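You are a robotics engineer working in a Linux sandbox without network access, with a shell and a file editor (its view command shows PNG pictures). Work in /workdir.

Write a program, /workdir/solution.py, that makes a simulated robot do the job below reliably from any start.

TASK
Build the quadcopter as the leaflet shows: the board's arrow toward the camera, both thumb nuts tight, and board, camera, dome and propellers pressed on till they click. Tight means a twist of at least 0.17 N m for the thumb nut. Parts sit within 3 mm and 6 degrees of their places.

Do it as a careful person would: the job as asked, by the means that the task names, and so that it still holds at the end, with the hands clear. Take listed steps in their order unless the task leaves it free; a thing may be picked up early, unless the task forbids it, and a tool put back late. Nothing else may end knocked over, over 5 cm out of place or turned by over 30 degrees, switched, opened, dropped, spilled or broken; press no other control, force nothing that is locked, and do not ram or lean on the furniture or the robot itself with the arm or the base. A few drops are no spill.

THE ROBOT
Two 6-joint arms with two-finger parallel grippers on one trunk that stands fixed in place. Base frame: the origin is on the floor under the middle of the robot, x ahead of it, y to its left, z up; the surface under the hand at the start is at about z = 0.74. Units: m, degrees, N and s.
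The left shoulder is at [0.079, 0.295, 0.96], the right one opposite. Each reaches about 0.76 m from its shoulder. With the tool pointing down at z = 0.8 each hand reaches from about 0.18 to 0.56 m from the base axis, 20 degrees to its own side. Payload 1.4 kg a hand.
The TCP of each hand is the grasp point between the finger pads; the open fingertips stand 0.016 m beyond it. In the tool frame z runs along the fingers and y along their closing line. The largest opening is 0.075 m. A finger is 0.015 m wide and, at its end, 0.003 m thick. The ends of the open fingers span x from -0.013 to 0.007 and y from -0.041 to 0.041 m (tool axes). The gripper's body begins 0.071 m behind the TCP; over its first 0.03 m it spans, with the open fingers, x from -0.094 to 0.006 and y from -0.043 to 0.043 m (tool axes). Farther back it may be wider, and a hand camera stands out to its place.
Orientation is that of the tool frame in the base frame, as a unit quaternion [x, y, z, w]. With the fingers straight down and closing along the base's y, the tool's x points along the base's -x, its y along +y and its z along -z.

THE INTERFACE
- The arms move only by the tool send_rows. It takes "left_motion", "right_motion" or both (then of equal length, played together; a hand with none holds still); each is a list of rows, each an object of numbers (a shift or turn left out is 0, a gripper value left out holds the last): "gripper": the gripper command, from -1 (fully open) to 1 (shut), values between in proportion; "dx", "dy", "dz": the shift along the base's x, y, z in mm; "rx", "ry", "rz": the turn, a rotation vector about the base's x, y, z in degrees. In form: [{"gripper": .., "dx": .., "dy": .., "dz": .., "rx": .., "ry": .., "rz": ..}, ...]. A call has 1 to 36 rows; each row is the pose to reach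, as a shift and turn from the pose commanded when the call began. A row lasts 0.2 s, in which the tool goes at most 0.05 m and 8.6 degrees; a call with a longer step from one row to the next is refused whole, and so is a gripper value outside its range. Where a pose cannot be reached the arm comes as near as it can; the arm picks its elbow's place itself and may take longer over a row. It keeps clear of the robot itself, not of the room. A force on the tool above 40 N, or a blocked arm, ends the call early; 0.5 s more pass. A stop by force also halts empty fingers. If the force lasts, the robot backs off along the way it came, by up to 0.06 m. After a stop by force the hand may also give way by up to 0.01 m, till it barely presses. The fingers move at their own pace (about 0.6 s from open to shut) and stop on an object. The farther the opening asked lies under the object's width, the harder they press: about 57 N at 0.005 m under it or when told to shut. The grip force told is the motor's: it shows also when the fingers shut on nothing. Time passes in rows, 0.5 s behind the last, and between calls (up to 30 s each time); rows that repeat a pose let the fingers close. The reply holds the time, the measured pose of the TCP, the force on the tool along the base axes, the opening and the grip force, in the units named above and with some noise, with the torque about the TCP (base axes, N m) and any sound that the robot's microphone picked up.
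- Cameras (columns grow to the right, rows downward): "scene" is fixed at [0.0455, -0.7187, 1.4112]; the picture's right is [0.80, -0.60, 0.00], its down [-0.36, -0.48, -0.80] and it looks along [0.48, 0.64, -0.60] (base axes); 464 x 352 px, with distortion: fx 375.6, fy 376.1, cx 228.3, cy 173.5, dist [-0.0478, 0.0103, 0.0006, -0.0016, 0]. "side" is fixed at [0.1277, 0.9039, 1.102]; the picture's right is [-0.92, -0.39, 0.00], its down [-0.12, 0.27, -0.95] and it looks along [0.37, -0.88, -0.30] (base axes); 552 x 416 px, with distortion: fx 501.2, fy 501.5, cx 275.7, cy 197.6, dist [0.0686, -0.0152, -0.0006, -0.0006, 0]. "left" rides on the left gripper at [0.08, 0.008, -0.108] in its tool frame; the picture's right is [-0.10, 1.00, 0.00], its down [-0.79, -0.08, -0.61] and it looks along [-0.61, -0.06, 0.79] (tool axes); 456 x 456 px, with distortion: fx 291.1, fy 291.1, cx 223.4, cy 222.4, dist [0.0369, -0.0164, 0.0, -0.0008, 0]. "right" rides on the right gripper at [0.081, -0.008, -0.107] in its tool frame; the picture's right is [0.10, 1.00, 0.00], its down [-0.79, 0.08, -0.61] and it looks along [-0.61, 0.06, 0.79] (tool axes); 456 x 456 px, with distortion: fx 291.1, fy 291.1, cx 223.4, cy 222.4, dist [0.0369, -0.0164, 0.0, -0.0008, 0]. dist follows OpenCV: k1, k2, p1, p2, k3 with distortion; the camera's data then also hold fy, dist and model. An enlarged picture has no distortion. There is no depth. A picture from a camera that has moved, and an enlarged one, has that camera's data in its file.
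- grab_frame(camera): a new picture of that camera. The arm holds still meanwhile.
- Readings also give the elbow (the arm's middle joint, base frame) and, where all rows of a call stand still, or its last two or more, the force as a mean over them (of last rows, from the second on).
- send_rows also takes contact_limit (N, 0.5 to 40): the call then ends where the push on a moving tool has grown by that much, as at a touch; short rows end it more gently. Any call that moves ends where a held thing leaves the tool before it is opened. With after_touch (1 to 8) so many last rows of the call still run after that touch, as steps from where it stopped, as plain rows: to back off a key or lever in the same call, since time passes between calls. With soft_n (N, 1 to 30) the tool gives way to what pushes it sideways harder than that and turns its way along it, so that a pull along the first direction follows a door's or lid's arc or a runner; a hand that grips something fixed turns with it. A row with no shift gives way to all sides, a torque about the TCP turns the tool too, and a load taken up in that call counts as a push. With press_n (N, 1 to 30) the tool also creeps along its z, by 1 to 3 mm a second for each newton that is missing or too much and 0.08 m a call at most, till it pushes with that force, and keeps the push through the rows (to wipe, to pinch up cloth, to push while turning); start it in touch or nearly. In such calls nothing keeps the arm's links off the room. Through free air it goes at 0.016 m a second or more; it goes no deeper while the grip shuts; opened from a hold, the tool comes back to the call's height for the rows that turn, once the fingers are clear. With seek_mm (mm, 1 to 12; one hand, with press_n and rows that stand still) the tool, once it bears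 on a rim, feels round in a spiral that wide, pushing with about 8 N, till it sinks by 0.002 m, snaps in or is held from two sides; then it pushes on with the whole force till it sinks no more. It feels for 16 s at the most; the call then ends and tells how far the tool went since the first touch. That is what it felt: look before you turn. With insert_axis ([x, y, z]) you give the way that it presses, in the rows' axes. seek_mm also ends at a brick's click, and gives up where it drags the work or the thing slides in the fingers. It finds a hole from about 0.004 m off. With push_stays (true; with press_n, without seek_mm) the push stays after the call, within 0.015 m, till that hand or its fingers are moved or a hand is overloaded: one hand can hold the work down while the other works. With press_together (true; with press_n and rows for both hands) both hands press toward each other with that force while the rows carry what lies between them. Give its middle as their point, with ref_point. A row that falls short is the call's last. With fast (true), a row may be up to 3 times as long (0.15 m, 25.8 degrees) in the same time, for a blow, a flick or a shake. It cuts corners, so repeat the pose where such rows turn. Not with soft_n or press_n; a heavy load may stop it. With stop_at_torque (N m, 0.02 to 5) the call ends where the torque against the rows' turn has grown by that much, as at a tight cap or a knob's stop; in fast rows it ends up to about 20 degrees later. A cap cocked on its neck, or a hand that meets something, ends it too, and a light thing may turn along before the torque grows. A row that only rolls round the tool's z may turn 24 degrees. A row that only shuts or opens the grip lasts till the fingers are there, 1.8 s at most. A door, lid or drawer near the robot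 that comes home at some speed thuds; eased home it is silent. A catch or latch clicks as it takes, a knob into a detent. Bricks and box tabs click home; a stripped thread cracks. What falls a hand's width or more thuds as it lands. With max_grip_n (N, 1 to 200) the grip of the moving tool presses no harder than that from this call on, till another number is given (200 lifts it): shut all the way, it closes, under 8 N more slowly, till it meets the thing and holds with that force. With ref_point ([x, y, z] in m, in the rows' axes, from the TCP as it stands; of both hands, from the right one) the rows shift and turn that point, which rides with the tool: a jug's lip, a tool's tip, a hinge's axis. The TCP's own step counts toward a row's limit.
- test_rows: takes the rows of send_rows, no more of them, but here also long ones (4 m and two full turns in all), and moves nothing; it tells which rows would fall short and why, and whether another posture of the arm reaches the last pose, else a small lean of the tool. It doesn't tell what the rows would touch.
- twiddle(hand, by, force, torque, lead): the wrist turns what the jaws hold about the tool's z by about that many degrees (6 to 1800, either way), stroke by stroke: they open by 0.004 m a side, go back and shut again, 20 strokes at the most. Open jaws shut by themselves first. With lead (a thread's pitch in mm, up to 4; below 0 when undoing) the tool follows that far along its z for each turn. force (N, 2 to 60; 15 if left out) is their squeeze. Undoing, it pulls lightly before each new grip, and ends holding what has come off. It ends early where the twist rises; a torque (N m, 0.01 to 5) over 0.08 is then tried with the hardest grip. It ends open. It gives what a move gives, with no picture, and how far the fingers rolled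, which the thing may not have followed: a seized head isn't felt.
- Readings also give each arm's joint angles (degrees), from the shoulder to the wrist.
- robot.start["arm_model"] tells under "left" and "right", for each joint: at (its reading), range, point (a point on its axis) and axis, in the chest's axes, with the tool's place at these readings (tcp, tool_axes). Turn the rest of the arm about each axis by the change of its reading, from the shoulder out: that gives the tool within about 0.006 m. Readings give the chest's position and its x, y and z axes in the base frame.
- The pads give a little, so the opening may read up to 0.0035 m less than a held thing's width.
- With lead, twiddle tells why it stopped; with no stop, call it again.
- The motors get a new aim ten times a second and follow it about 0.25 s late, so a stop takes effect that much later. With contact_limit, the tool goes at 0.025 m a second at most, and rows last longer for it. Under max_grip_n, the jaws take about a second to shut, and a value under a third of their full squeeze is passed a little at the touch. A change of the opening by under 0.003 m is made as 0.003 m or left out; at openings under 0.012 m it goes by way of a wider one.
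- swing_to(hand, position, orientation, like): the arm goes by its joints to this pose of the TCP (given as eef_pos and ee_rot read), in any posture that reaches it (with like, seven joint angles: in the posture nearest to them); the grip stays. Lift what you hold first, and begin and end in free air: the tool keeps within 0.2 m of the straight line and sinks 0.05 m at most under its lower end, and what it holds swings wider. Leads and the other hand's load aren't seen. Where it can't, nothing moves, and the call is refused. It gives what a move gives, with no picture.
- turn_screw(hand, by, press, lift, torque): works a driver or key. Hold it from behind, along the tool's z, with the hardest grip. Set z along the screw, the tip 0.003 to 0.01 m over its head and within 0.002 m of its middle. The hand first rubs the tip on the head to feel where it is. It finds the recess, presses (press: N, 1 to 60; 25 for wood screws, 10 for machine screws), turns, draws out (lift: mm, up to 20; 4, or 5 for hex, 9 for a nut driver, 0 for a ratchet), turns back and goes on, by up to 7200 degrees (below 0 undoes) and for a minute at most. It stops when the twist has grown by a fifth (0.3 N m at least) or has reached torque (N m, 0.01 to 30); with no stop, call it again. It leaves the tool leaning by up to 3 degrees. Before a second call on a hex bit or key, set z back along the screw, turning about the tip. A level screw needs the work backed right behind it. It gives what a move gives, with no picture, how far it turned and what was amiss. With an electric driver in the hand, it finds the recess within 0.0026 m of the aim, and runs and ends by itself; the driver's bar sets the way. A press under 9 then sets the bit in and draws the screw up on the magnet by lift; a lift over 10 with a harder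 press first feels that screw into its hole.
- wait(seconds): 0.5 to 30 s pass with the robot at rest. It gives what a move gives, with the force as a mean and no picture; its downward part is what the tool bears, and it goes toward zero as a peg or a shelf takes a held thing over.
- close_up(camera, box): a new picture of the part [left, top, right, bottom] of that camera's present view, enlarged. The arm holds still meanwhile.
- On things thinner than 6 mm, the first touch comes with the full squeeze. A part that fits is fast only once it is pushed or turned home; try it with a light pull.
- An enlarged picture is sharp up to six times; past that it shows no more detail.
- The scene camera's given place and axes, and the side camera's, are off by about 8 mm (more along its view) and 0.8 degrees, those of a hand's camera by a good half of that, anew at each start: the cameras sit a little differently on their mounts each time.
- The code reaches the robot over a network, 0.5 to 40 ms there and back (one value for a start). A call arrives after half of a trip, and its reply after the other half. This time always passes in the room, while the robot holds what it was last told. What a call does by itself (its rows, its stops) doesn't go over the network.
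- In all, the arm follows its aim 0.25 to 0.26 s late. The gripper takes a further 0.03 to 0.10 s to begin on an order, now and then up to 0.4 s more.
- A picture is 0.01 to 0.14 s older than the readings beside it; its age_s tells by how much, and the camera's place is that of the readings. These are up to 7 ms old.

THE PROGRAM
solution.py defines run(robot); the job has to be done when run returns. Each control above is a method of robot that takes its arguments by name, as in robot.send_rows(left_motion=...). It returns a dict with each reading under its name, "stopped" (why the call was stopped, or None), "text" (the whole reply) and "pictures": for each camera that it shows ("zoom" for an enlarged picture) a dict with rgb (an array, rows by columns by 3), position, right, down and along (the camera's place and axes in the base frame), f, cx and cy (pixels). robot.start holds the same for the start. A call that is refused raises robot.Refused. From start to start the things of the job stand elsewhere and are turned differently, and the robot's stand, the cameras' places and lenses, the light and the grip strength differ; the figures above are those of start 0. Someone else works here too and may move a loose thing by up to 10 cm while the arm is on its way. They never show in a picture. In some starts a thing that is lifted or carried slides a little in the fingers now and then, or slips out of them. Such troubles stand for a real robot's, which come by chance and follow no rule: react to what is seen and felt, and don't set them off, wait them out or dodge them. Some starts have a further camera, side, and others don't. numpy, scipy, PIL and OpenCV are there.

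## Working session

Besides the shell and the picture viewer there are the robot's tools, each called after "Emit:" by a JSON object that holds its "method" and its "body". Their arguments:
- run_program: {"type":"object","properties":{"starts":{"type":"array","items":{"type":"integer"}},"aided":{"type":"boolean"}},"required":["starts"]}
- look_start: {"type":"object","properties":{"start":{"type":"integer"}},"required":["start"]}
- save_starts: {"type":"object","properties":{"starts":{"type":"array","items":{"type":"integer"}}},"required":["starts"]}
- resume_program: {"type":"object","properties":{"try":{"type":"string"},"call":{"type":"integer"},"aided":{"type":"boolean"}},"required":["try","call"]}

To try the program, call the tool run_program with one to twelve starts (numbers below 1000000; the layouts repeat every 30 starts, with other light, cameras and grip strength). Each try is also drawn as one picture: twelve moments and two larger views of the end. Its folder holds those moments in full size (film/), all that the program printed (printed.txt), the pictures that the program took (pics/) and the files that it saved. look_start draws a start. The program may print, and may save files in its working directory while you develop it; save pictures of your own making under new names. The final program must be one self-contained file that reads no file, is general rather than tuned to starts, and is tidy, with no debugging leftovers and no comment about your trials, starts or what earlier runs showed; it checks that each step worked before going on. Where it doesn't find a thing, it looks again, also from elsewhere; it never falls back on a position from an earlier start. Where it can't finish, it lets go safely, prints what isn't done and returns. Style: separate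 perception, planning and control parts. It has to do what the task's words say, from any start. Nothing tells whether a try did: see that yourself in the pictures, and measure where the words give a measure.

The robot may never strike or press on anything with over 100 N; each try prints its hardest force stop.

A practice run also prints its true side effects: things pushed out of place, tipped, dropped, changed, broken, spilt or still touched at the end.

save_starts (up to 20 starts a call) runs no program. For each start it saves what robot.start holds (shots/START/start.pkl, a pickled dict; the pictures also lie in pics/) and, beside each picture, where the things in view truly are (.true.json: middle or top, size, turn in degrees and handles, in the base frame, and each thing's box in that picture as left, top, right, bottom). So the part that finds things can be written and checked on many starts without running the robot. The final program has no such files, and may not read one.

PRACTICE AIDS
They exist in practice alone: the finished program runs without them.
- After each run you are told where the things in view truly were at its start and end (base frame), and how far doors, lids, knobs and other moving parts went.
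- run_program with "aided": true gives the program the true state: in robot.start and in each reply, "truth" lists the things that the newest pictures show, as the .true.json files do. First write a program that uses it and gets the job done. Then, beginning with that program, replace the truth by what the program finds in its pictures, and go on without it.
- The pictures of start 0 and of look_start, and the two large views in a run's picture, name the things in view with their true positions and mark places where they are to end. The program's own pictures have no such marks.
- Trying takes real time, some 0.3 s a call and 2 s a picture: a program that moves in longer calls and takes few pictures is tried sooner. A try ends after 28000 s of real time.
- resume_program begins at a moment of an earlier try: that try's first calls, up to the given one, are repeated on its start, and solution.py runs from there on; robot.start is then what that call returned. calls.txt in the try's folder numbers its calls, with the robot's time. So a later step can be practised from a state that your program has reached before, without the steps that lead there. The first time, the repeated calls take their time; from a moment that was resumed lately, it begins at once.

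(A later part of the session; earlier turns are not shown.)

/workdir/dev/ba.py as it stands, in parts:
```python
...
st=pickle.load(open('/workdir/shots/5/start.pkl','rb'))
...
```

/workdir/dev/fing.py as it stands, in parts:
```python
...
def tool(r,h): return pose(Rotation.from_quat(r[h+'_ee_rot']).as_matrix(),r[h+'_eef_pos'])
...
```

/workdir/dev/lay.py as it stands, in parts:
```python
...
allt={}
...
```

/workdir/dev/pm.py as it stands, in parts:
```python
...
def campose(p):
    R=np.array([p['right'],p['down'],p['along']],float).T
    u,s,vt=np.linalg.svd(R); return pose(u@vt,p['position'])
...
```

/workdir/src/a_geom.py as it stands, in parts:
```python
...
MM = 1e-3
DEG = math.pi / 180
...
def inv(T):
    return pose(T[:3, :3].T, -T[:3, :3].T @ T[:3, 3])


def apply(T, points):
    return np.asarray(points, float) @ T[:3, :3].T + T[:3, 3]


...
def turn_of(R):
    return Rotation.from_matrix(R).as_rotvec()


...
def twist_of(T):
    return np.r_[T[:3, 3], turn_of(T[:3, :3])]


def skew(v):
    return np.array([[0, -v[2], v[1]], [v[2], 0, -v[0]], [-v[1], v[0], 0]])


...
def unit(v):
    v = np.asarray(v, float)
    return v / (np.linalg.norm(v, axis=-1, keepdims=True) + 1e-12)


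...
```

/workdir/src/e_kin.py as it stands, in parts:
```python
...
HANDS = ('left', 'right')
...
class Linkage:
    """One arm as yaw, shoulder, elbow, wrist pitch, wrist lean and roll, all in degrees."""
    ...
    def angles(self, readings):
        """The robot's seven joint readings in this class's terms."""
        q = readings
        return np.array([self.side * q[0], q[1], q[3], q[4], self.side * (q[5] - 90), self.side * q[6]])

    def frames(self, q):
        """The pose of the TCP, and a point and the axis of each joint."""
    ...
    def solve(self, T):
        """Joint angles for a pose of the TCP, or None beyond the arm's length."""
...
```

View /workdir/start0/pics/000_scene.png

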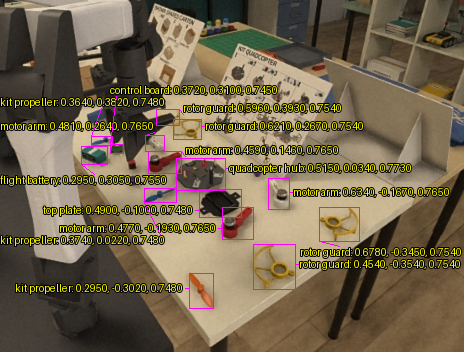

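```bash
cd /workdir && cat dev/ex2.py dev/ex3.py; tail -60 solution.py; ls v; ls runs/008_start5 runs/006_start0 ; ls runs/006_start0/pics | head -80
```

```text
def run(robot):
    st=robot.start
    log=[]
    def goto(h,T): return robot.swing_to(hand=h,position=T[:3,3].tolist(),orientation=Rot.from_matrix(T[:3,:3]).as_quat().tolist())
    def cu(cam,P,size):
        f=st['pictures'][cam]; u=project(f,P)[0]; d=np.linalg.norm(np.array(P)-f['position']); s=f['f']*size/d/2
        return robot.close_up(camera=cam,box=[int(u[0]-s*1.32),int(u[1]-s),int(u[0]+s*1.32),int(u[1]+s)])['pictures']['zoom']
    def add(name,r,z,full=None): log.append(dict(name=name,r={k:v for k,v in r.items() if k!='pictures'},zoom=z,full=full))
    P=np.array([.30,.46,.93])
    goto('left',pose(DOWN,P))
    for g in (-1,0,1):
        r=robot.send_rows(left_motion=[{'gripper':g}],right_motion=[{'gripper':g}]); r=robot.wait(seconds=.5)
        for h in('left','right'):
            add('own'+h,r,robot.close_up(camera=h,box=[123,120,323,320])['pictures']['zoom'],robot.grab_frame(camera=h)['pictures'][h])
    for g in (1,-1):
        robot.send_rows(left_motion=[{'gripper':g}])
        for az in (-68,-23,22,67,112):
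            try: r=goto('left',pose(rz(az)@DOWN,P))
            except robot.Refused as e: print(e); continue
            r=robot.wait(seconds=.5)
            add('side',r,cu('side',P+[0,0,.03],.125),cu('side',P+[0,0,.06],.22))
    pickle.dump(log,open('log.pkl','wb'))
import sys,pickle; sys.path.insert(0,'/workdir/dev')
src=open('/workdir/dev/fing.py').read()
    L=[(p.z4,p.f4,p.b4,p.i4,p.o4),(p.z3,p.f3,p.b3,p.i3,p.o3),(p.z2,p.f2,p.b2,p.i2,p.o2),(p.z1,p.f1,p.b1,p.i1,p.o1),(p.z5,p.f5,p.b5,p.i5,p.o5),(16,p.f0,p.b0,p.i0,p.o0)]
    S=[]
    for s in(1,-1):
        R=[[(x,y,z) for x,y in rectangle(b,f,*sorted((s*(w/2+i),s*(w/2+o))))] for z,f,b,i,o in L]
        S+=[Solid(R[k:k+2],'gripper','outline') for k in range(len(L)-1)]
        S.append(box(-94,7.5,*sorted((s*(w/2+3),s*(w/2+23))),-62,L[0][0],'gripper','none'))
    S.append(box(-85,7.5,-38,38,-85,-63,'gripper','none'))
    S.append(box(-40,7.5,w/2-35,w/2+22,-64,-56,'gripper','none'))
    return S
FP=dict(z1=0,z2=-28,z3=-44,z4=-54,z5=14.5,f0=5,f5=6.5,f1=6.5,f2=6.5,f3=6.5,f4=6.5,b0=-2,b5=-4,b1=-18,b2=-42,b3=-62,b4=-85,i0=0,i5=0,i1=0,i2=1,i3=2,i4=2.6,o0=1.5,o5=2,o1=6.5,o2=17,o3=23,o4=23)
if os.path.exists('/workdir/dev/fp.json'): FP.update(json.load(open('/workdir/dev/fp.json')))
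def white_of(p):
    a=p['rgb'].reshape(-1,3).astype(float); L=a.mean(1); return np.median(a[L>np.percentile(L,75)],axis=0)
def org(c,yaw,off=0): return place(c[0],c[1],.74,yaw)@place(off)
OBJ=[('hub',None,org((.45,-.015),-90)),('arm','red',org((.314,-.292),-125,.0325)),('arm','red',org((.293,.314),-8,.0325)),('arm','white',org((.375,.138),-61,.0325)),('arm','white',org((.418,-.284),-97,.0325)),
('guard',None,org((.539,-.169),-147,-.015)),('guard',None,org((.59,.215),85,-.015)),('guard',None,org((.546,.347),77,-.015)),('guard',None,org((.576,-.386),-92,-.015)),('plate',None,org((.295,.001),9)),('battery',None,org((.577,.084),-49)),
('prop','orange',org((.534,-.288),10)),('prop','blue',org((.423,.352),-73)),('prop','orange',org((.302,.378),-169)),('prop','blue',org((.308,-.163),179)),('board',None,org((.255,.216),9))]
OBJ+=[('camera',None,org((.467,.128),-30)),('dome',None,org((.407,.254),0)),('nut',None,org((.284,-.082),0)),('nut',None,org((.602,.004),0))]

FP.update({'z1': -5.852242141342096, 'z2': -28.868100746542027, 'z3': -45.066743258695915, 'z4': -54, 'z5': 14.5, 'f0': 5.818052678041603, 'f5': 7.897870289357341, 'f1': 8.019874393628692, 'f2': 7.87860306862437, 'f3': 7.808383836137602, 'f4': 9.36129436754409, 'b0': -2.5999673125509437, 'b5': -4.081021010597731, 'b1': -22.06651258720128, 'b2': -41.736533773567004, 'b3': -61.04674318961008, 'b4': -85.27311996291132, 'i0': 0.6487506958276608, 'i5': -0.4638543797005704, 'i1': 0, 'i2': 1.3515600607774345, 'i3': 2.532759115436134, 'i4': 3.784704500338343, 'o0': 1.593681887007143, 'o5': 2.4198682749512677, 'o1': 5.3082998919939035, 'o2': 13.968412724219322, 'o3': 21.05366278106735, 'o4': 22.376159603122993})
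def run(robot):
    st=robot.start; rng=np.random.default_rng(0)
    L={h:Linkage(st['arm_model'][h],np.array(st['chest position'])) for h in HANDS}
    TC={h:inv(tool(st,h))@campose(st['pictures'][h]) for h in HANDS}
    W={h:white_of(st['pictures'][h]) for h in HANDS}
    ms=[make(k,c) for k,c,T in OBJ]
    world=Model([s.moved(T) for m,(k,c,T) in zip(ms,OBJ) for s in m.solids]); g=Model(fingers(NS(**FP),75))
    log=[]
    def goto(h,T): return robot.swing_to(hand=h,position=T[:3,3].tolist(),orientation=Rotation.from_matrix(T[:3,:3]).as_quat().tolist())
    for h in HANDS:
        o='right' if h=='left' else 'left'; s=1 if h=='left' else -1
        goto(o,pose(rz(-s*30)@DOWN,[.22,-s*.42,.95]))
        n=0
        while n<40:
            P=np.array([rng.uniform(.25,.52),s*rng.uniform(-.06,.40),rng.uniform(.835,.87) if n%4 else rng.uniform(.9,1.)])
            b=L[h].bearing(P); roll=rng.uniform(-110,110)
            T=pose(rz(b)@ry(rng.choice([0,0,0,-15,-30]))@rz(roll)@ry(rng.choice([0,0,-15,10]))@DOWN,P)
            if L[h].margin(T)<5: continue
            try: r=goto(h,T)
            except robot.Refused as e: print(e); continue
            n+=1
            r=robot.wait(seconds=.5); p=robot.grab_frame(camera=h)['pictures'][h]
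            v=View(p,W[h]); X=inv(campose(p)); Tg=inv(TC[h])
            X,_=shift_into_place(v,world,X,[(g,Tg)],28,); A=adjoint(inv(X))
            f=refine([v],world,X,A@spread(10,3)@A.T,[(g,Tg)],(12,8,5,3))
            zs=[]; cand=[]
            for j,(m,(k,c,To)) in enumerate(zip(ms,OBJ)):
                Y=f.T@To
                if Y[2,3]<.05: continue
                a=len(Outline(v,m,Y,[(g,Tg)],2)); 
                px=v.pixels(apply(Y,m.corners)); lo,hi=px.min(0)-4,px.max(0)+4
                if a>25 and lo.min()>-15 and hi.max()<470 and a>.75*len(Outline(v,m,Y,[],2)): cand.append((Y[2,3]*(.6 if k in('hub','nut','dome','camera','battery','board','plate') else 1),j,lo,hi))
            for _,j,lo,hi in sorted(cand,key=lambda c:c[0])[:4]:
                c=(lo+hi)/2; sz=max(38,(hi-lo).max()/2)
                for cc,ss in ([(c,sz)] if sz<75 else [(c+np.array([a,b])*sz/2,sz/2+2) for a in(-1,1) for b in(-1,1)]):
                    ss=min(ss,220); cc=np.clip(cc,ss,456-ss)
                    zs.append(robot.close_up(camera=h,box=[int(x) for x in(*(cc-ss),*(cc+ss))])['pictures']['zoom'])
            log.append(dict(h=h,r={k:v for k,v in r.items() if k!='pictures'},full=p,zooms=zs,cmd=T,X=f.T,score=f.score))
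            print(h,n,round(f.score,2),len(zs))
    pickle.dump(log,open('log.pkl','wb'))
a.png
b.png
runs/006_start0:
calls.txt
film
film.png
log.pkl
pics
printed.txt
solution.py

runs/008_start5:
calls.txt
film
film.png
log.pkl
pics
printed.txt
solution.py
000_left.json
000_left.png
000_right.json
000_right.png
000_scene.json
000_scene.png
000_side.json
000_side.png
003_left.json
003_left.png
006_left.json
006_left.png
007_zoom.json
007_zoom.png
012_left.json
012_left.png
013_zoom.json
013_zoom.png
016_left.json
016_left.png
017_zoom.json
017_zoom.png
021_left.json
021_left.png
022_zoom.json
022_zoom.png
025_left.json
025_left.png
026_zoom.json
026_zoom.png
029_left.json
029_left.png
030_zoom.json
030_zoom.png
034_left.json
034_left.png
037_left.json
037_left.png
038_zoom.json
038_zoom.png
042_left.json
042_left.png
043_zoom.json
043_zoom.png
046_left.json
046_left.png
047_zoom.json
047_zoom.png
050_left.json
050_left.png
054_left.json
054_left.png
055_zoom.json
055_zoom.png
058_left.json
058_left.png
059_zoom.json
059_zoom.png
063_left.json
063_left.png
064_zoom.json
064_zoom.png
067_left.json
067_left.png
070_left.json
070_left.png
071_zoom.json
071_zoom.png
075_left.json
075_left.png
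076_zoom.json
076_zoom.png
079_left.json
079_left.png
080_zoom.json
080_zoom.png
084_left.json
084_left.png
087_left.json
087_left.png
```

```bash
cd /workdir && cat > dev/kinerr.py <<'EOF'
import sys; sys.path.insert(0,'/workdir/dev')
from ba import *
exec(open('/workdir/src/e_kin.py').read())
np.set_printoptions(linewidth=200,suppress=True,precision=2)
covs=pickle.load(open('/workdir/dev/ba.pkl','rb'))[2]
U=np.array([MM]*3+[DEG]*3)
for h in HANDS:
    L=Linkage(st['arm_model'][h],np.array(st['chest position']))
    rows=[]
    print(h,'mount err',twist_of(inv(tool(st,h))@campose(st['pictures'][h])@TG[h])/U)
    for i,(e,x) in enumerate(zip(log,X)):
        if e['h']!=h: continue
        Tr=campose(e['full'])@inv(inv(tool(st,h))@campose(st['pictures'][h]))
        Tt=inv(x)@TG[h]
        q=L.angles(e['r'][h+'_joint angles']); F,J=L.frames(q)
        # error twist at TCP in world axes
        err=np.r_[Tt[:3,3]-Tr[:3,3],turn_of(Tt[:3,:3]@Tr[:3,:3].T)]
        Jm=np.array([np.r_[np.cross(a,F[:3,3]-p),a] for p,a in J]).T
        dq=np.linalg.solve(Jm,err)/DEG
        rows.append((q,err/U,dq,np.sqrt(np.diag(covs[i]))/U))
        print(q,err/U,dq, np.sqrt(np.diag(covs[i]))[3:].max()/DEG)
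EOF
export OMP_NUM_THREADS=1 OPENBLAS_NUM_THREADS=1; python3 dev/kinerr.py
```

```text
left mount err [ 0.81 -0.16 -2.39 -0.15  0.09 -0.07]
[-42.7  33.7  80.1  65.  -10.   96.6] [-2.42  3.56  0.35 -0.12 -0.98  2.01] [-0.12 -1.01  1.72 -1.14 -0.62 -2.15] 0.03187507412757151
[-41.2  53.5  52.6  62.1  14.6 103. ] [-3.02  3.14 -1.32  0.48 -0.21  1.73] [-0.28 -1.47  3.   -1.86 -0.89 -1.93] 0.02019721407933652
[  2.4   8.2 126.   46.1  -0.   37.7] [-0.3  -0.18  1.31  0.04 -1.01  1.78] [ 0.2  -0.98  0.63 -0.66  0.01 -1.58] 0.02914741564199225
[-56.9  20.7 107.3  39.   -7.6 -31.1] [-1.52 -0.73 -0.75 -0.12 -0.66  1.77] [-0.51 -0.29  0.61 -0.5  -0.99 -2.13] 0.028067770330365505
[-25.9  16.2 128.6  -5.4 -11.2 -47.7] [-0.26  0.8   3.59 -1.   -0.48  1.29] [ 0.07 -0.89  0.7  -0.41 -0.27 -1.4 ] 0.03594767984356086
[-18.5  13.  117.4  50.   -0.2 -86.9] [ 2.41  1.7   1.06  0.27 -0.93  1.74] [ 0.16 -0.73  0.53 -0.59 -0.54 -1.58] 0.026967466224630827
[-35.1  27.7  98.4  39.1  -0.7  31.8] [-2.16  1.6   0.67 -0.2  -0.49  2.02] [-0.07 -0.83  1.17 -0.84 -0.65 -2.  ] 0.015653662324589937
[-37.5  31.7  64.3  69.1  -1.3  91.4] [-3.04  2.84  0.6  -0.2  -0.42  2.  ] [-0.19 -1.18  1.82 -1.05 -0.66 -2.09] 0.043611415819540984
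[-41.8   0.  133.   32.2  -2.   51.3] [-2.85  2.21  0.62 -0.26 -0.63  1.95] [-0.32 -1.05  1.03 -0.54 -0.8  -2.14] 0.027075113534252147
[-39.9  19.5 118.2  12.5   0.9 -15.7] [-1.87  0.15  1.54 -0.25 -0.18  1.61] [-0.35 -0.73  0.74 -0.34 -0.9  -1.73] 0.013375853586776933
[-38.7  38.8  77.6  48.4  -0.7  26.6] [-2.94 -0.06  0.24 -0.09 -0.45  1.8 ] [-0.34 -0.77  1.29 -0.9  -0.76 -2.01] 0.018759411495834086
[ 17.2  20.5  88.9  70.9  -0.6 -93.2] [ 1.54  5.03  1.71  0.06 -0.84  1.86] [ 0.77 -0.44  0.25 -0.61  0.2  -1.09] 0.07102185091115101
[ -5.6  13.8 115.   51.5   0.3 -90.8] [ 2.41  3.91  1.67  0.13 -0.88  2.03] [ 0.65 -0.81  0.58 -0.63 -0.21 -1.38] 0.03596070423301736
[-13.2  40.8  77.8  61.    0.1 -58. ] [ 2.79  2.23  1.24  0.25 -0.86  2.09] [ 0.31 -0.69  0.75 -0.85 -0.45 -1.78] 0.07463124890463159
[-4.9 29.4 92.4 57.3 14.9 84.5] [-2.51  1.18  2.08  0.25 -0.36  1.76] [ 0.03 -1.12  1.23 -0.9  -0.3  -1.79] 0.030341974902087013
[ 19.7  48.4  55.8  78.6   9.6 -71. ] [ 2.1   3.65  1.58  0.19 -0.69  1.81] [ 0.44 -0.69  0.81 -1.07  0.12 -1.39] 0.23748895730804537
[-30.4  14.5 124.7  11.4   4.4 -86.1] [ 1.55  2.97  2.41 -0.3  -0.12  1.78] [ 0.25 -0.78  0.58 -0.16 -0.58 -1.44] 0.02141915855360625
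[-24.9   4.9 133.   15.3  14.5 101.6] [-3.38  3.11  0.98 -0.3  -0.06  1.62] [-0.07 -1.19  1.22 -0.63 -0.54 -1.67] 0.011323470383396575
[-52.5  51.9  58.8  67.6  -9.4  98.8] [-2.73  3.21 -1.57 -0.07 -0.86  1.79] [-0.28 -1.11  2.59 -1.73 -0.7  -2.08] 0.08160624125404607
[ 19.6   6.5 116.1  42.9   1.8 -67.2] [ 1.5   3.44  2.81 -0.42 -0.82  1.79] [ 0.72 -0.45  0.08 -0.3   0.38 -1.2 ] 0.051396314081009614
[-27.9  12.  116.2  36.3   0.8 -12.2] [-0.74 -0.35  1.68 -0.22 -0.54  1.83] [-0.16 -0.81  0.65 -0.44 -0.59 -1.91] 0.020990932379134176
[ -0.4  -3.6 143.   26.   -2.8  71.8] [-2.47  1.05  1.41 -0.51 -1.05  1.89] [ 0.39 -1.31  0.92 -0.58  0.11 -1.58] 0.03198066461918768
[-15.3  33.4  87.9  58.6  -0.2 -11.6] [ 1.5   0.9   1.14  0.17 -0.9   2.05] [ 0.23 -0.67  0.65 -0.79 -0.41 -1.82] 0.049485948070182945
[ 12.9  -7.1 117.6  54.7   2.2 -91.1] [ 0.68  4.46  3.03 -0.38 -0.8   1.74] [ 0.98 -0.65  0.15 -0.23  0.33 -0.88] 0.05874566380788816
[-23.    3.1 135.5  11.5  -4.2  70.2] [-3.36  2.68  1.46 -0.84 -0.55  1.77] [ 0.1  -1.22  1.16 -0.65 -0.35 -1.72] 0.02318329148650142
[-40.4  64.2  32.7  62.6  -4.1  16.3] [-1.11  0.88 -0.86 -0.16 -0.29  1.88] [-0.09 -1.29  2.76 -1.66 -0.76 -1.83] 0.035720010423674585
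[-40.3  17.2 118.8  44.2  -0.1 -28.5] [ 0.44  0.1   0.19  0.26 -1.06  1.85] [-0.17 -0.7   0.7  -0.64 -0.88 -2.03] 0.03090083331671409
[ 17.6  28.6  83.9  67.2  -0.3 -73.8] [ 2.01  4.87  1.85  0.24 -0.91  2.05] [ 0.66 -0.53  0.34 -0.74  0.04 -1.39] 0.07857797036759212
[-14.7  10.  130.5  24.9  13.6 -90.9] [ 2.43  4.07  2.05  0.02 -0.29  1.91] [ 0.6  -0.82  0.49 -0.25 -0.42 -1.28] 0.03860039351607188
[-40.9  22.6 102.2  53.  -14.8 -83.8] [ 1.76  0.62  0.98 -0.25 -1.07  1.88] [ 0.   -0.6   0.64 -0.52 -0.59 -1.92] 0.01419973700369943
[  7.   22.7 111.8  51.1  -9.   57.2] [-0.46 -0.08  0.8   0.16 -1.4   1.81] [ 0.22 -0.94  0.87 -1.09  0.17 -1.6 ] 0.04074437967309539
[ -7.3   4.5 103.   44.2 -14.9 -93.8] [ 0.6   4.01  4.26 -1.06 -0.89  1.69] [ 0.71 -0.75  0.28 -0.19  0.36 -1.36] 0.08383061372015378
[-30.3  50.8  62.7  54.6  -9.1 -36.6] [ 0.17 -0.66  0.61 -0.19 -0.69  1.75] [-0.12 -0.62  1.01 -0.79 -0.56 -1.82] 0.026506888302714762
[-37.   -5.  138.6  17.2  -3.7 -13.3] [-0.96  0.99  2.11 -0.52 -0.37  1.86] [-0.15 -1.01  0.55 -0.02 -0.81 -1.85] 0.015775610318626364
[-40.9  10.7 125.6  46.2  -9.5  74.9] [-2.08  2.66  0.81 -0.32 -1.22  2.02] [-0.05 -1.05  1.14 -0.88 -0.47 -2.12] 0.09718741111211486
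[-44.5  10.4  97.8  51.4  13.6  67. ] [-3.28  2.41  0.22  0.31 -0.22  1.96] [-0.53 -0.96  1.13 -0.64 -1.22 -2.26] 0.03327536586485591
[ 13.3  22.3 110.   32.   -0.    0.3] [ 1.14  0.68  2.45 -0.35 -0.82  1.9 ] [ 0.3  -0.57  0.26 -0.42  0.08 -1.68] 0.05823917379859377
[-31.4  20.8 114.1  44.5   0.6 -43.4] [ 1.44  0.04  0.56  0.19 -0.94  1.87] [-0.02 -0.67  0.63 -0.67 -0.67 -1.88] 0.04147669883966283
[ 21.6  16.9 118.5  46.6   9.6 -76.9] [ 2.88  4.17  1.31  0.14 -0.61  1.72] [ 0.66 -0.28  0.01 -0.53  0.14 -1.07] 0.045835390886482745
right mount err [-3.64 -0.11  1.06 -0.01  0.19  0.07]
[ 23.7  33.9  74.8  71.2  -0.1 -34.4] [-2.24  6.07  2.82  0.45 -3.91 -1.97] [ 1.18 -3.69  4.79 -4.86  1.16  3.14] 0.04656124946248844
[ 26.3  39.6  80.   60.4  -0.1 -58.4] [-2.22  4.95  3.63  0.64 -3.79 -2.19] [ 1.03 -3.44  4.79 -5.03  1.11  3.22] 0.023857020127510422
[-20.5  -6.3 138.   28.1  -0.9   2.8] [-1.8  -5.92  6.71 -1.28 -3.25 -2.31] [-1.28 -3.87  2.3  -1.93  0.41  0.95] 0.05294538837353438
[ -2.2  24.  104.   53.   -9.9  83.7] [-2.97 -8.84 -1.62  0.15 -4.67 -1.21] [-1.61 -4.39  6.76 -6.96 -0.32 -0.41] 0.11347513803494505
[  0.   24.1  94.6  69.4   6.  -37. ] [ 0.18 -0.94  0.87 -1.22 -4.3  -2.01] [ 0.06 -3.51  3.88 -4.44  0.92  2.23] 0.0336910801349806
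[23.1 52.4 55.1 72.5  0.2 55.5] [-0.61  5.19  2.03  0.26 -3.67 -1.94] [ 0.91 -4.79  7.79 -6.47  1.2   2.86] 0.04891696545986893
[ 18.   27.7 103.5  49.1   0.1  18.4] [ 1.1   5.15  6.15 -1.13 -2.69 -1.64] [ 1.39 -2.17  1.25 -1.28  1.89  3.03] 0.0505164932339629
[  1.8  47.   72.7  68.1   5.9 -37.6] [ 0.37  0.62  0.72 -1.07 -4.18 -1.97] [ 0.25 -3.83  5.8  -5.87  0.89  2.38] 0.04313782099622967
[  6.1  25.6  87.3  51.2  12.  -96.1] [-3.98  0.73  9.18  0.24 -4.04 -2.3 ] [ 0.5  -3.6   4.24 -4.11  0.95  2.7 ] 0.06370509549053412
[ 1.6 34.9 87.  67.8 -0.6  4.2] [ 1.63 -0.04 -1.04 -1.28 -4.   -1.71] [ 0.23 -3.45  4.46 -5.    1.05  2.15] 0.08990099041443088
[ 32.7  24.9 104.6  20.2   0.5 -13.7] [-5.75  7.58  9.48  2.04 -2.78 -2.11] [ 1.53 -3.16  3.58 -3.83  1.65  3.25] 0.015268966366955938
[46.4 36.7 84.6 43.5 -0.2 14.1] [-5.49 10.27  5.36  1.97 -2.92 -2.09] [ 1.76 -2.78  3.6  -4.27  1.74  3.51] 0.03550871208176854
[ 11.8  23.   96.3  35.  -10.2 -45.1] [-2.94  0.38  9.    0.57 -3.03 -2.56] [ 0.46 -3.6   4.06 -4.02  1.37  2.74] 0.024594410459241423
[  21.2   35.2   84.8   59.6   -0.4 -103.4] [-1.91  2.97  6.03  0.42 -3.67 -2.17] [ 0.91 -3.41  4.47 -4.65  0.95  3.07] 0.061384251901300056
[ 37.2  -4.1 139.4  15.2   3.2  12.9] [-4.34  6.49  9.75  2.29 -2.9  -2.23] [ 2.11 -3.88  2.29 -1.9   2.07  3.82] 0.012500386679111391
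[-14.8 -13.7 155.2  16.5 -17.8  47.6] [-2.65 -5.46  6.52 -0.96 -2.68 -2.13] [-1.33 -5.04  2.31 -0.31  0.53  0.69] 0.033347343389898323
[41.8 21.5 81.3 62.3 -1.1 27.1] [-4.43  9.25  5.91  1.81 -2.99 -2.21] [ 1.76 -2.95  3.01 -3.56  1.64  3.68] 0.03317354832831506
[25.8 44.3 74.6 46.1 -1.2 99.6] [-1.24  2.91  7.53  1.01 -3.17 -2.36] [ 0.8  -3.86  5.86 -5.35  1.27  2.93] 0.07082672179577898
[ -0.6  24.8 104.9  27.5  13.5  60.6] [-1.04 -2.29  9.45  0.2  -3.9  -2.39] [-0.16 -3.61  4.21 -3.98  0.64  2.21] 0.06381989000522179
[ 45.   21.2 108.6  44.7  -4.5  18.5] [-3.87  9.48  3.2   1.53 -3.2  -2.11] [ 1.96 -2.71  2.64 -3.58  1.56  3.95] 0.04689369953846604
[ 37.1  38.   62.2  49.9   1.6 -39.8] [-7.3   8.13  9.34  2.16 -2.59 -2.2 ] [ 1.52 -3.62  5.   -4.66  1.71  3.3 ] 0.049703864859017184
[  1.9  14.7 114.9  50.5   0.6  30. ] [ 0.87 -0.95  1.92 -1.04 -3.71 -1.95] [ 0.2  -3.5   3.32 -3.47  1.16  2.16] 0.026504631622936006
[ 7.8 43.8 73.2 62.9  0.2 48.9] [ 0.79 -0.04  2.14 -0.6  -3.62 -2.19] [ 0.25 -3.98  5.89 -5.41  1.09  2.43] 0.046604631168988386
[ 29.7  23.3 107.6  40.4 -12.2 -53.9] [-2.42  4.67  5.32  0.74 -3.23 -2.3 ] [ 1.3  -3.22  3.56 -4.25  1.49  3.48] 0.01682159310328253
[40.1 34.1 72.5 43.1 -0.2 -4.2] [-5.95  7.7   9.13  2.21 -2.49 -2.33] [ 1.42 -3.3   4.27 -4.3   1.82  3.28] 0.032739057798041836
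[ 42.3  26.6 100.2  57.8  -8.7  62.6] [-1.65  7.29  0.65  1.06 -3.62 -2.02] [ 1.55 -2.99  3.32 -4.28  1.37  3.73] 0.06993917431779031
[ 23.5  42.1  74.8  58.4 -13.9 -70.6] [-2.51  4.06  4.61  0.18 -3.27 -2.09] [ 1.04 -3.82  5.58 -5.59  1.4   3.12] 0.018202999205953575
[ 11.   38.6  83.5  59.7   9.8 -80.7] [-1.83  1.43  4.92 -0.22 -4.23 -2.16] [ 0.56 -3.57  4.91 -4.97  0.94  2.78] 0.10107843086445856
[  0.3 -24.1 142.2  31.8  -1.6  13. ] [-1.7  -1.78  9.4   0.32 -3.55 -2.25] [-0.24 -4.72  1.67 -0.55  0.74  1.88] 0.031008609428497383
[27.9 32.  97.7 15.8 14.  71.6] [-5.46  5.78 12.3   2.3  -3.15 -1.9 ] [ 1.21 -3.45  4.5  -4.19  1.3   2.97] 0.05264569824575608
[  6.2  48.1  60.8  65.6   3.4 -13.6] [-0.58  1.2   3.49 -0.44 -3.7  -2.26] [ 0.32 -4.5   7.   -5.99  1.08  2.49] 0.04914188510173585
[37.7 33.9 60.4 81.6 14.  71.9] [-2.82  9.44  5.15  1.77 -3.73 -1.96] [ 1.6  -3.49  4.41 -4.09  1.13  3.6 ] 0.03286164613014836
[  8.8  19.7 108.1  51.6  15.1  85.7] [ 1.01  1.18  5.06 -0.15 -4.29 -1.89] [ 0.57 -3.64  3.78 -3.7   0.83  2.54] 0.06494002184643058
[ 14.2  -8.9 151.8  -7.2  -4.7 -18.1] [-5.24  0.82 12.5   1.7  -3.05 -2.37] [ 0.84 -5.12  2.84 -1.33  1.6   2.93] 0.011876846621308636
[ 23.8  22.8 107.4  41.9  12.5  58.6] [ 0.23  4.6   5.88  1.06 -3.92 -2.25] [ 0.96 -3.29  3.44 -3.48  1.05  3.17] 0.025712926056211727
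[-4.4 21.1 81.8 64.3  7.7 28.4] [ 0.12 -3.32  6.07 -0.62 -3.64 -2.45] [-0.35 -3.46  3.6  -3.55  0.79  2.  ] 0.08248487090400873
[-23.6  19.7 115.   35.4 -11.5  61.4] [-2.45 -7.73  4.58 -1.64 -2.31 -2.18] [-1.06 -3.    3.09 -3.06  0.76  1.03] 0.06856668415700762
[47.3 38.7 81.3 59.4 -0.6 62.1] [-4.34 10.41  2.44  1.76 -3.23 -1.84] [ 1.75 -2.82  3.71 -4.41  1.22  3.58] 0.042200689085111806
[-6.9 39.9 80.4 59.1  0.1 41.2] [ 0.74 -3.99  2.2  -1.37 -3.27 -2.27] [-0.31 -3.53  4.94 -4.81  0.98  1.95] 0.06732988830348255
```

```bash
cd /workdir && cat > dev/kinerr2.py <<'EOF'
import sys; sys.path.insert(0,'/workdir/dev')
from ba import *
exec(open('/workdir/src/e_kin.py').read())
np.set_printoptions(linewidth=220,suppress=True,precision=2)
covs=pickle.load(open('/workdir/dev/ba.pkl','rb'))[2]
U=np.array([MM]*3+[DEG]*3)
for h in HANDS:
    L=Linkage(st['arm_model'][h],np.array(st['chest position']))
    D=[]; prev=None
    for i,(e,x) in enumerate(zip(log,X)):
        if e['h']!=h: continue
        Tr=campose(e['full'])@inv(inv(tool(st,h))@campose(st['pictures'][h]))
        Tt=inv(x)@TG[h]
        q=L.angles(e['r'][h+'_joint angles']); F,J=L.frames(q)
        err=np.r_[Tt[:3,3]-Tr[:3,3],turn_of(Tt[:3,:3]@Tr[:3,:3].T)]
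        Jm=np.array([np.r_[np.cross(a,F[:3,3]-p),a] for p,a in J]).T
        R=F[:3,:3]; tl=np.block([[R,0*R],[0*R,R]])
        base=np.block([[np.eye(3),-skew(F[:3,3]-L.foot)],[0*R,np.eye(3)]])
        # gravity torques: masses at elbow, wrist, gripper
        pts=[(J[2][0],1.0,1),(J[3][0],0.8,2),(J[4][0],0.4,3),(apply(F,[-.044,0,-.1]),0.8,5),(apply(F,[.08,0,-.11]),0.1,5)]
        tau=np.array([sum(m*np.cross(P-p,[0,0,-9.81])@a for P,m,k in pts if k>=j) for j,(p,a) in enumerate(J)])
        qc=L.solve(e['cmd'])
        sg=np.sign(q-prev) if prev is not None else 0*q; prev=q
        D.append(dict(err=err,J=Jm,tool=tl,base=base,grav=Jm*tau,back=Jm*sg,scale=Jm*np.radians(q-[0,25,100,45,0,0]),sin=Jm*np.sin(np.radians(q)),cos=Jm*np.cos(np.radians(q)),lag=Jm*np.radians(qc-q),links=np.c_[np.r_[unit(J[2][0]-J[1][0]),0,0,0],np.r_[unit(J[3][0]-J[2][0]),0,0,0]],q=q,tau=tau,dq=qc-q))
    w=1/np.array([.3*MM]*3+[.06*DEG]*3)
    for names in (['J'],['J','tool'],['J','tool','base'],['J','tool','grav'],['J','tool','base','grav'],['J','tool','base','back'],['J','tool','base','scale'],['J','tool','base','grav','back'],['J','tool','base','grav','scale'],['J','tool','base','grav','links'],['J','tool','base','grav','lag'],['J','tool','base','grav','back','scale','links']):
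        A=np.vstack([np.hstack([d[n] for n in names])*w[:,None] for d in D]); b=np.concatenate([d['err']*w for d in D])
        x=np.linalg.solve(A.T@A+np.eye(A.shape[1])/.03**2,A.T@b); r=((b-A@x).reshape(-1,6)/w/U)
        print(h,names,r.std(0)); k=0
        if len(names)>=4 or len(names)==2:
          for n in names:
            m=D[0][n].shape[1]; print('     ',n,x[k:k+m]/(U if n in('tool','base') else MM if n=='links' else DEG)); k+=m
    print(np.array([d['dq'] for d in D]).std(0),np.array([d['dq'] for d in D]).mean(0))
EOF
export OMP_NUM_THREADS=1 OPENBLAS_NUM_THREADS=1; python3 dev/kinerr2.py
```

```text
left ['J'] [1.7  1.15 1.58 0.34 0.17 0.13]
left ['J', 'tool'] [1.29 0.74 1.29 0.32 0.18 0.13]
      J [ 0.17 -0.41  1.1  -1.29 -0.37 -0.83]
      tool [-1.12 -2.01 -3.14  0.01  0.07 -0.83]
left ['J', 'tool', 'base'] [0.46 0.65 0.36 0.13 0.13 0.11]
left ['J', 'tool', 'grav'] [1.03 0.74 0.9  0.32 0.14 0.13]
left ['J', 'tool', 'base', 'grav'] [0.43 0.6  0.22 0.06 0.07 0.11]
      J [-0.    0.38 -0.01 -0.78 -0.03 -0.96]
      tool [-0.6  -1.71  0.77 -0.04  0.07 -0.96]
      base [-2.35  2.58  1.19  0.06 -1.04 -0.  ]
      grav [0.   0.03 0.05 0.41 1.12 0.54]
left ['J', 'tool', 'base', 'back'] [0.39 0.51 0.34 0.12 0.12 0.09]
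      J [ 0.01  0.87 -0.02 -0.66  0.01 -0.96]
      tool [-0.87 -1.67 -1.74 -0.03 -0.03 -0.95]
      base [-3.06  2.66 -0.91  0.13 -0.98  0.01]
      back [-0.08  0.01 -0.02 -0.03 -0.03 -0.02]
left ['J', 'tool', 'base', 'scale'] [0.47 0.67 0.22 0.08 0.1  0.11]
      J [ 0.    0.55  0.21 -0.5  -0.02 -0.96]
      tool [-1.01 -1.7  -0.25 -0.04 -0.05 -0.96]
      base [-2.12  2.46 -0.6   0.08 -1.03  0.  ]
      scale [ 0.01  0.1  -0.22 -0.46 -0.6  -0.02]
left ['J', 'tool', 'base', 'grav', 'back'] [0.38 0.48 0.22 0.06 0.07 0.09]
      J [-0.    0.5  -0.24 -0.75 -0.01 -0.96]
      tool [-0.52 -1.71  0.53 -0.04  0.08 -0.96]
      base [-2.86  2.71  1.01  0.07 -1.05 -0.  ]
      grav [0.   0.03 0.07 0.36 1.2  0.33]
      back [-0.07 -0.01  0.01 -0.01 -0.01 -0.02]
left ['J', 'tool', 'base', 'grav', 'scale'] [0.44 0.58 0.19 0.06 0.07 0.11]
      J [-0.01  0.53 -0.46 -0.7  -0.04 -0.97]
      tool [-0.64 -1.71  1.23 -0.04  0.04 -0.97]
      base [-2.57  2.75  1.42  0.05 -1.04 -0.01]
      grav [0.   0.02 0.12 0.41 0.87 0.37]
      scale [-0.03  0.24  0.17  0.08 -0.25 -0.  ]
left ['J', 'tool', 'base', 'grav', 'links'] [0.44 0.59 0.2  0.06 0.07 0.11]
      J [-0.01  0.3  -0.04 -0.72 -0.03 -0.97]
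      tool [-0.55 -1.72  0.95 -0.04  0.07 -0.96]
      base [-2.49  2.7   0.67  0.05 -1.05 -0.01]
      grav [0.   0.04 0.06 0.4  1.15 0.53]
      links [0.48 0.21]
left ['J', 'tool', 'base', 'grav', 'lag'] [0.4  0.5  0.21 0.06 0.07 0.09]
      J [-0.01  0.38 -0.02 -0.77 -0.02 -0.96]
      tool [-0.58 -1.72  0.8  -0.04  0.07 -0.96]
      base [-2.38  2.58  1.18  0.06 -1.05 -0.01]
      grav [0.   0.03 0.06 0.4  1.13 0.46]
      lag [-11.    -0.81   0.74  -1.26  -1.79  -2.6 ]
left ['J', 'tool', 'base', 'grav', 'back', 'scale', 'links'] [0.35 0.45 0.2  0.05 0.06 0.08]
      J [ 0.02  0.51 -0.43 -0.72 -0.02 -0.96]
      tool [-0.56 -1.72  0.94 -0.04  0.03 -0.96]
      base [-2.66  2.66  1.51  0.06 -1.06  0.02]
      grav [0.   0.02 0.13 0.36 0.72 0.13]
      back [-0.09 -0.01  0.   -0.01 -0.   -0.01]
      scale [ 0.1   0.26  0.13  0.05 -0.39 -0.02]
      links [-0.15  0.38]
[0.13 0.38 0.31 0.26 0.26 0.27] [-0.04  0.01 -0.05  0.05 -0.01 -0.06]
right ['J'] [1.66 4.46 3.98 0.34 0.36 0.2 ]
right ['J', 'tool'] [2.14 4.39 3.36 0.33 0.36 0.2 ]
      J [ 0.73 -2.61  4.08 -4.86  1.08  1.37]
      tool [-0.91  0.98 -5.35  0.1  -0.05  1.37]
right ['J', 'tool', 'base'] [0.66 1.06 1.04 0.28 0.35 0.19]
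right ['J', 'tool', 'grav'] [1.67 4.53 1.88 0.33 0.46 0.19]
right ['J', 'tool', 'base', 'grav'] [0.66 1.09 1.02 0.28 0.32 0.19]
      J [ 0.14 -0.   -0.01 -3.6   1.04  1.16]
      tool [-0.62  0.37 -2.54  0.11  0.19  1.16]
      base [-15.75  -1.18   1.09   0.14  -0.41   0.14]
      grav [ 0.    0.03 -0.    0.34  1.03  0.89]
right ['J', 'tool', 'base', 'back'] [0.73 1.08 1.01 0.27 0.32 0.18]
      J [ 0.14  0.48 -0.16 -3.47  0.99  1.16]
      tool [-0.82  0.42 -3.63  0.09  0.1   1.16]
      base [-15.92  -1.29   0.18   0.11  -0.48   0.14]
      back [-0.    0.   -0.02 -0.09 -0.1  -0.08]
right ['J', 'tool', 'base', 'scale'] [0.66 1.03 1.01 0.28 0.32 0.18]
      J [ 0.1   0.11  0.09 -3.38  1.04  1.15]
      tool [-0.89  0.37 -3.18  0.1   0.09  1.15]
      base [-14.87  -0.73  -0.27   0.14  -0.43   0.1 ]
      scale [ 0.21  0.19 -0.15 -0.43 -0.49 -0.09]
right ['J', 'tool', 'base', 'grav', 'back'] [0.72 1.09 1.03 0.27 0.3  0.17]
      J [ 0.15 -0.06 -0.11 -3.46  1.03  1.17]
      tool [-0.69  0.36 -2.46  0.11  0.16  1.16]
      base [-15.65  -1.21   0.68   0.14  -0.46   0.15]
      grav [ 0.    0.04  0.01  0.26  0.51 -0.87]
      back [ 0.   -0.01  0.01 -0.06 -0.08 -0.09]
right ['J', 'tool', 'base', 'grav', 'scale'] [0.66 1.03 0.98 0.28 0.31 0.18]
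      J [ 0.11 -1.46  0.59 -3.39  1.07  1.16]
      tool [-0.56  0.41 -2.82  0.11  0.21  1.16]
      base [-15.1   -0.99  -0.36   0.18  -0.43   0.11]
      grav [ 0.    0.19 -0.12  0.29  1.21 -1.13]
      scale [ 0.19 -0.92  0.05 -0.1   0.13 -0.1 ]
right ['J', 'tool', 'base', 'grav', 'links'] [0.67 1.06 1.   0.28 0.32 0.19]
      J [ 0.14 -0.19  0.04 -3.71  1.04  1.16]
      tool [-0.58  0.39 -2.31  0.11  0.19  1.16]
      base [-16.2   -1.37   1.87   0.15  -0.44   0.14]
      grav [0.   0.04 0.04 0.32 1.07 0.81]
      links [0.07 1.19]
right ['J', 'tool', 'base', 'grav', 'lag'] [0.64 0.94 1.04 0.28 0.31 0.16]
      J [ 0.15 -0.05  0.05 -3.6   1.04  1.16]
      tool [-0.75  0.34 -2.65  0.1   0.18  1.16]
      base [-15.48  -1.09   0.9    0.15  -0.47   0.15]
      grav [ 0.    0.04 -0.    0.34  0.92  0.36]
      lag [-16.16  -1.03   1.36  -2.85  -7.68  -5.11]
right ['J', 'tool', 'base', 'grav', 'back', 'scale', 'links'] [0.74 1.02 1.   0.27 0.3  0.17]
      J [ 0.12 -1.38  0.73 -3.46  1.05  1.16]
      tool [-0.44  0.41 -2.88  0.11  0.24  1.16]
      base [-15.28  -1.1   -0.14   0.18  -0.47   0.12]
      grav [ 0.    0.18 -0.13  0.31  1.3  -1.57]
      back [-0.02 -0.01 -0.01 -0.07 -0.08 -0.06]
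      scale [ 0.18 -0.87  0.01  0.01  0.56 -0.06]
      links [0.   0.44]
[0.17 0.34 0.35 0.27 0.31 0.21] [ 0.01 -0.01 -0.06  0.13 -0.02 -0.03]
```

```bash
cd /workdir && cat dev/lay.py; python3 - <<'EOF'
import pickle,numpy as np
A=pickle.load(open('dev/allt.pkl','rb'))
print(type(A)); s=A[0]; print(type(s)); print(s if not isinstance(s,dict) else list(s.items())[:3])
EOF
```

```text
import json, glob, numpy as np, pickle
allt={}
for s in range(30):
    th={}
    for c in ['scene','right','left','side']:
        d=json.load(open(f'shots/{s}/pics/000_{c}.true.json'))
        for t in d['things']:
            th[(t['name'],tuple(t['centre']))]=t
    allt[s]=list(th.values())
    hub=[t for t in th.values() if 'hub' in t['name']][0]
    pl=[t for t in th.values() if 'plate' in t['name']]
    st=pickle.load(open(f'shots/{s}/start.pkl','rb'))
    print(s,len(th),hub['centre'],hub['yaw'],hub['foot_top_z'],pl[0]['centre'] if pl else None,pl[0]['yaw'] if pl else None, st['chest position'],np.round(st['pictures']['scene']['position'],2), st['pictures']['scene']['rgb'].shape[:2],st['pictures']['left']['rgb'].shape[:2],st['pictures']['left']['f'],np.round(st['pictures']['side']['position'],2))
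names=set(t['name'] for s in allt for t in allt[s])
print(names)
for n in names:
    P=np.array([t['centre'] for s in allt for t in allt[s] if t['name']==n])
    print(n,len(P),P.min(0),P.max(0),set(tuple(t['size']) for s in allt for t in allt[s] if t['name']==n), set(t['tilt'] for s in allt for t in allt[s] if t['name']==n))
pickle.dump(allt,open('dev/allt.pkl','wb'))
import cv2
im=np.full((1100,1700,3),255,np.uint8)
col={'quadcopter hub':(0,0,0),'motor arm':(0,0,255),'rotor guard':(0,180,220),'top plate':(120,120,120),'flight battery':(160,160,0),'kit propeller':(255,0,0),'control board':(0,160,0)}
def px(x,y): return (int(850-y*1400),int(1090-x*1300))
for s in allt:
    for t in allt[s]:
        x,y,_=t['centre']; a=np.radians(t['yaw'])
        c=col.get(t['name'],(255,0,255))
        cv2.circle(im,px(x,y),4,c,-1); cv2.line(im,px(x,y),px(x+.02*np.cos(a),y+.02*np.sin(a)),c,1)
for x in np.arange(0,.85,.1): cv2.line(im,px(x,-.6),px(x,.6),(220,220,220),1); cv2.putText(im,f'{x:.1f}',px(x,.6),0,.6,(0,0,0))
for y in np.arange(-.6,.61,.1): cv2.line(im,px(0,y),px(.8,y),(220,220,220),1); cv2.putText(im,f'{y:.1f}',px(0.01,y),0,.6,(0,0,0))
for y in(-.3,.3):
    for r in (.3,.4,.5,.6): cv2.circle(im,px(.06,y),int(r*1350),(200,255,200),1)
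cv2.imwrite('v/a.png',im)
<class 'dict'>
<class 'list'>
[{'name': 'quadcopter hub', 'centre': [0.515, 0.034, 0.773], 'size': [0.136, 0.136, 0.067], 'yaw': 179.0, 'tilt': 0, 'foot_top_z': [0.74, 0.807], 'box': [234, 193, 307, 243]}, {'name': 'motor arm', 'centre': [0.477, -0.193, 0.765], 'size': [0.106, 0.041, 0.051], 'yaw': -165.0, 'tilt': 0, 'foot_top_z': [0.74, 0.791], 'box': [301, 183, 346, 206]}, {'name': 'rotor guard', 'centre': [0.454, -0.354, 0.754], 'size': [0.094, 0.111, 0.028], 'yaw': 132.0, 'tilt': 0, 'foot_top_z': [0.74, 0.768], 'box': [333, 176, 370, 192]}, {'name': 'motor arm', 'centre': [0.459, 0.146, 0.765], 'size': [0.106, 0.041, 0.051], 'yaw': -178.0, 'tilt': 0, 'foot_top_z': [0.74, 0.791], 'box': [245, 232, 303, 264]}, {'name': 'rotor guard', 'centre': [0.621, 0.267, 0.754], 'size': [0.094, 0.111, 0.028], 'yaw': 89.0, 'tilt': 0, 'foot_top_z': [0.74, 0.768], 'box': [124, 250, 182, 278]}, {'name': 'motor arm', 'centre': [0.481, 0.264, 0.765], 'size': [0.106, 0.041, 0.051], 'yaw': 92.0, 'tilt': 0, 'foot_top_z': [0.74, 0.791], 'box': [209, 255, 251, 298]}, {'name': 'rotor guard', 'centre': [0.596, 0.393, 0.754], 'size': [0.094, 0.111, 0.028], 'yaw': -78.0, 'tilt': 0, 'foot_top_z': [0.74, 0.768], 'box': [84, 273, 158, 323]}, {'name': 'motor arm', 'centre': [0.634, -0.167, 0.765], 'size': [0.106, 0.041, 0.051], 'yaw': -113.0, 'tilt': 0, 'foot_top_z': [0.74, 0.791], 'box': [240, 176, 277, 200]}, {'name': 'rotor guard', 'centre': [0.678, -0.345, 0.754], 'size': [0.094, 0.111, 0.028], 'yaw': -71.0, 'tilt': 0, 'foot_top_z': [0.74, 0.768], 'box': [251, 166, 291, 183]}, {'name': 'top plate', 'centre': [0.49, -0.1, 0.748], 'size': [0.124, 0.088, 0.017], 'yaw': 0.0, 'tilt': 0, 'foot_top_z': [0.74, 0.757], 'box': [277, 201, 333, 221]}, {'name': 'flight battery', 'centre':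 [0.295, 0.305, 0.755], 'size': [0.037, 0.074, 0.03], 'yaw': 24.0, 'tilt': 0, 'foot_top_z': [0.74, 0.77], 'box': [323, 286, 357, 333]}, {'name': 'kit propeller', 'centre': [0.295, -0.302, 0.748], 'size': [0.1, 0.018, 0.016], 'yaw': -96.0, 'tilt': 0, 'foot_top_z': [0.74, 0.756], 'box': [402, 192, 414, 203]}, {'name': 'kit propeller', 'centre': [0.364, 0.382, 0.748], 'size': [0.1, 0.018, 0.016], 'yaw': 175.0, 'tilt': 0, 'foot_top_z': [0.74, 0.756], 'box': [236, 321, 305, 344]}, {'name': 'kit propeller', 'centre': [0.442, 0.426, 0.748], 'size': [0.1, 0.018, 0.016], 'yaw': 1.0, 'tilt': 0, 'foot_top_z': [0.74, 0.756], 'box': [165, 327, 235, 348]}, {'name': 'kit propeller', 'centre': [0.374, 0.022, 0.748], 'size': [0.1, 0.018, 0.016], 'yaw': 3.0, 'tilt': 0, 'foot_top_z': [0.74, 0.756], 'box': [315, 231, 365, 241]}, {'name': 'control board', 'centre': [0.372, 0.31, 0.745], 'size': [0.036, 0.036, 0.011], 'yaw': 150.0, 'tilt': 0, 'foot_top_z': [0.74, 0.75], 'box': [267, 294, 303, 318]}]
```

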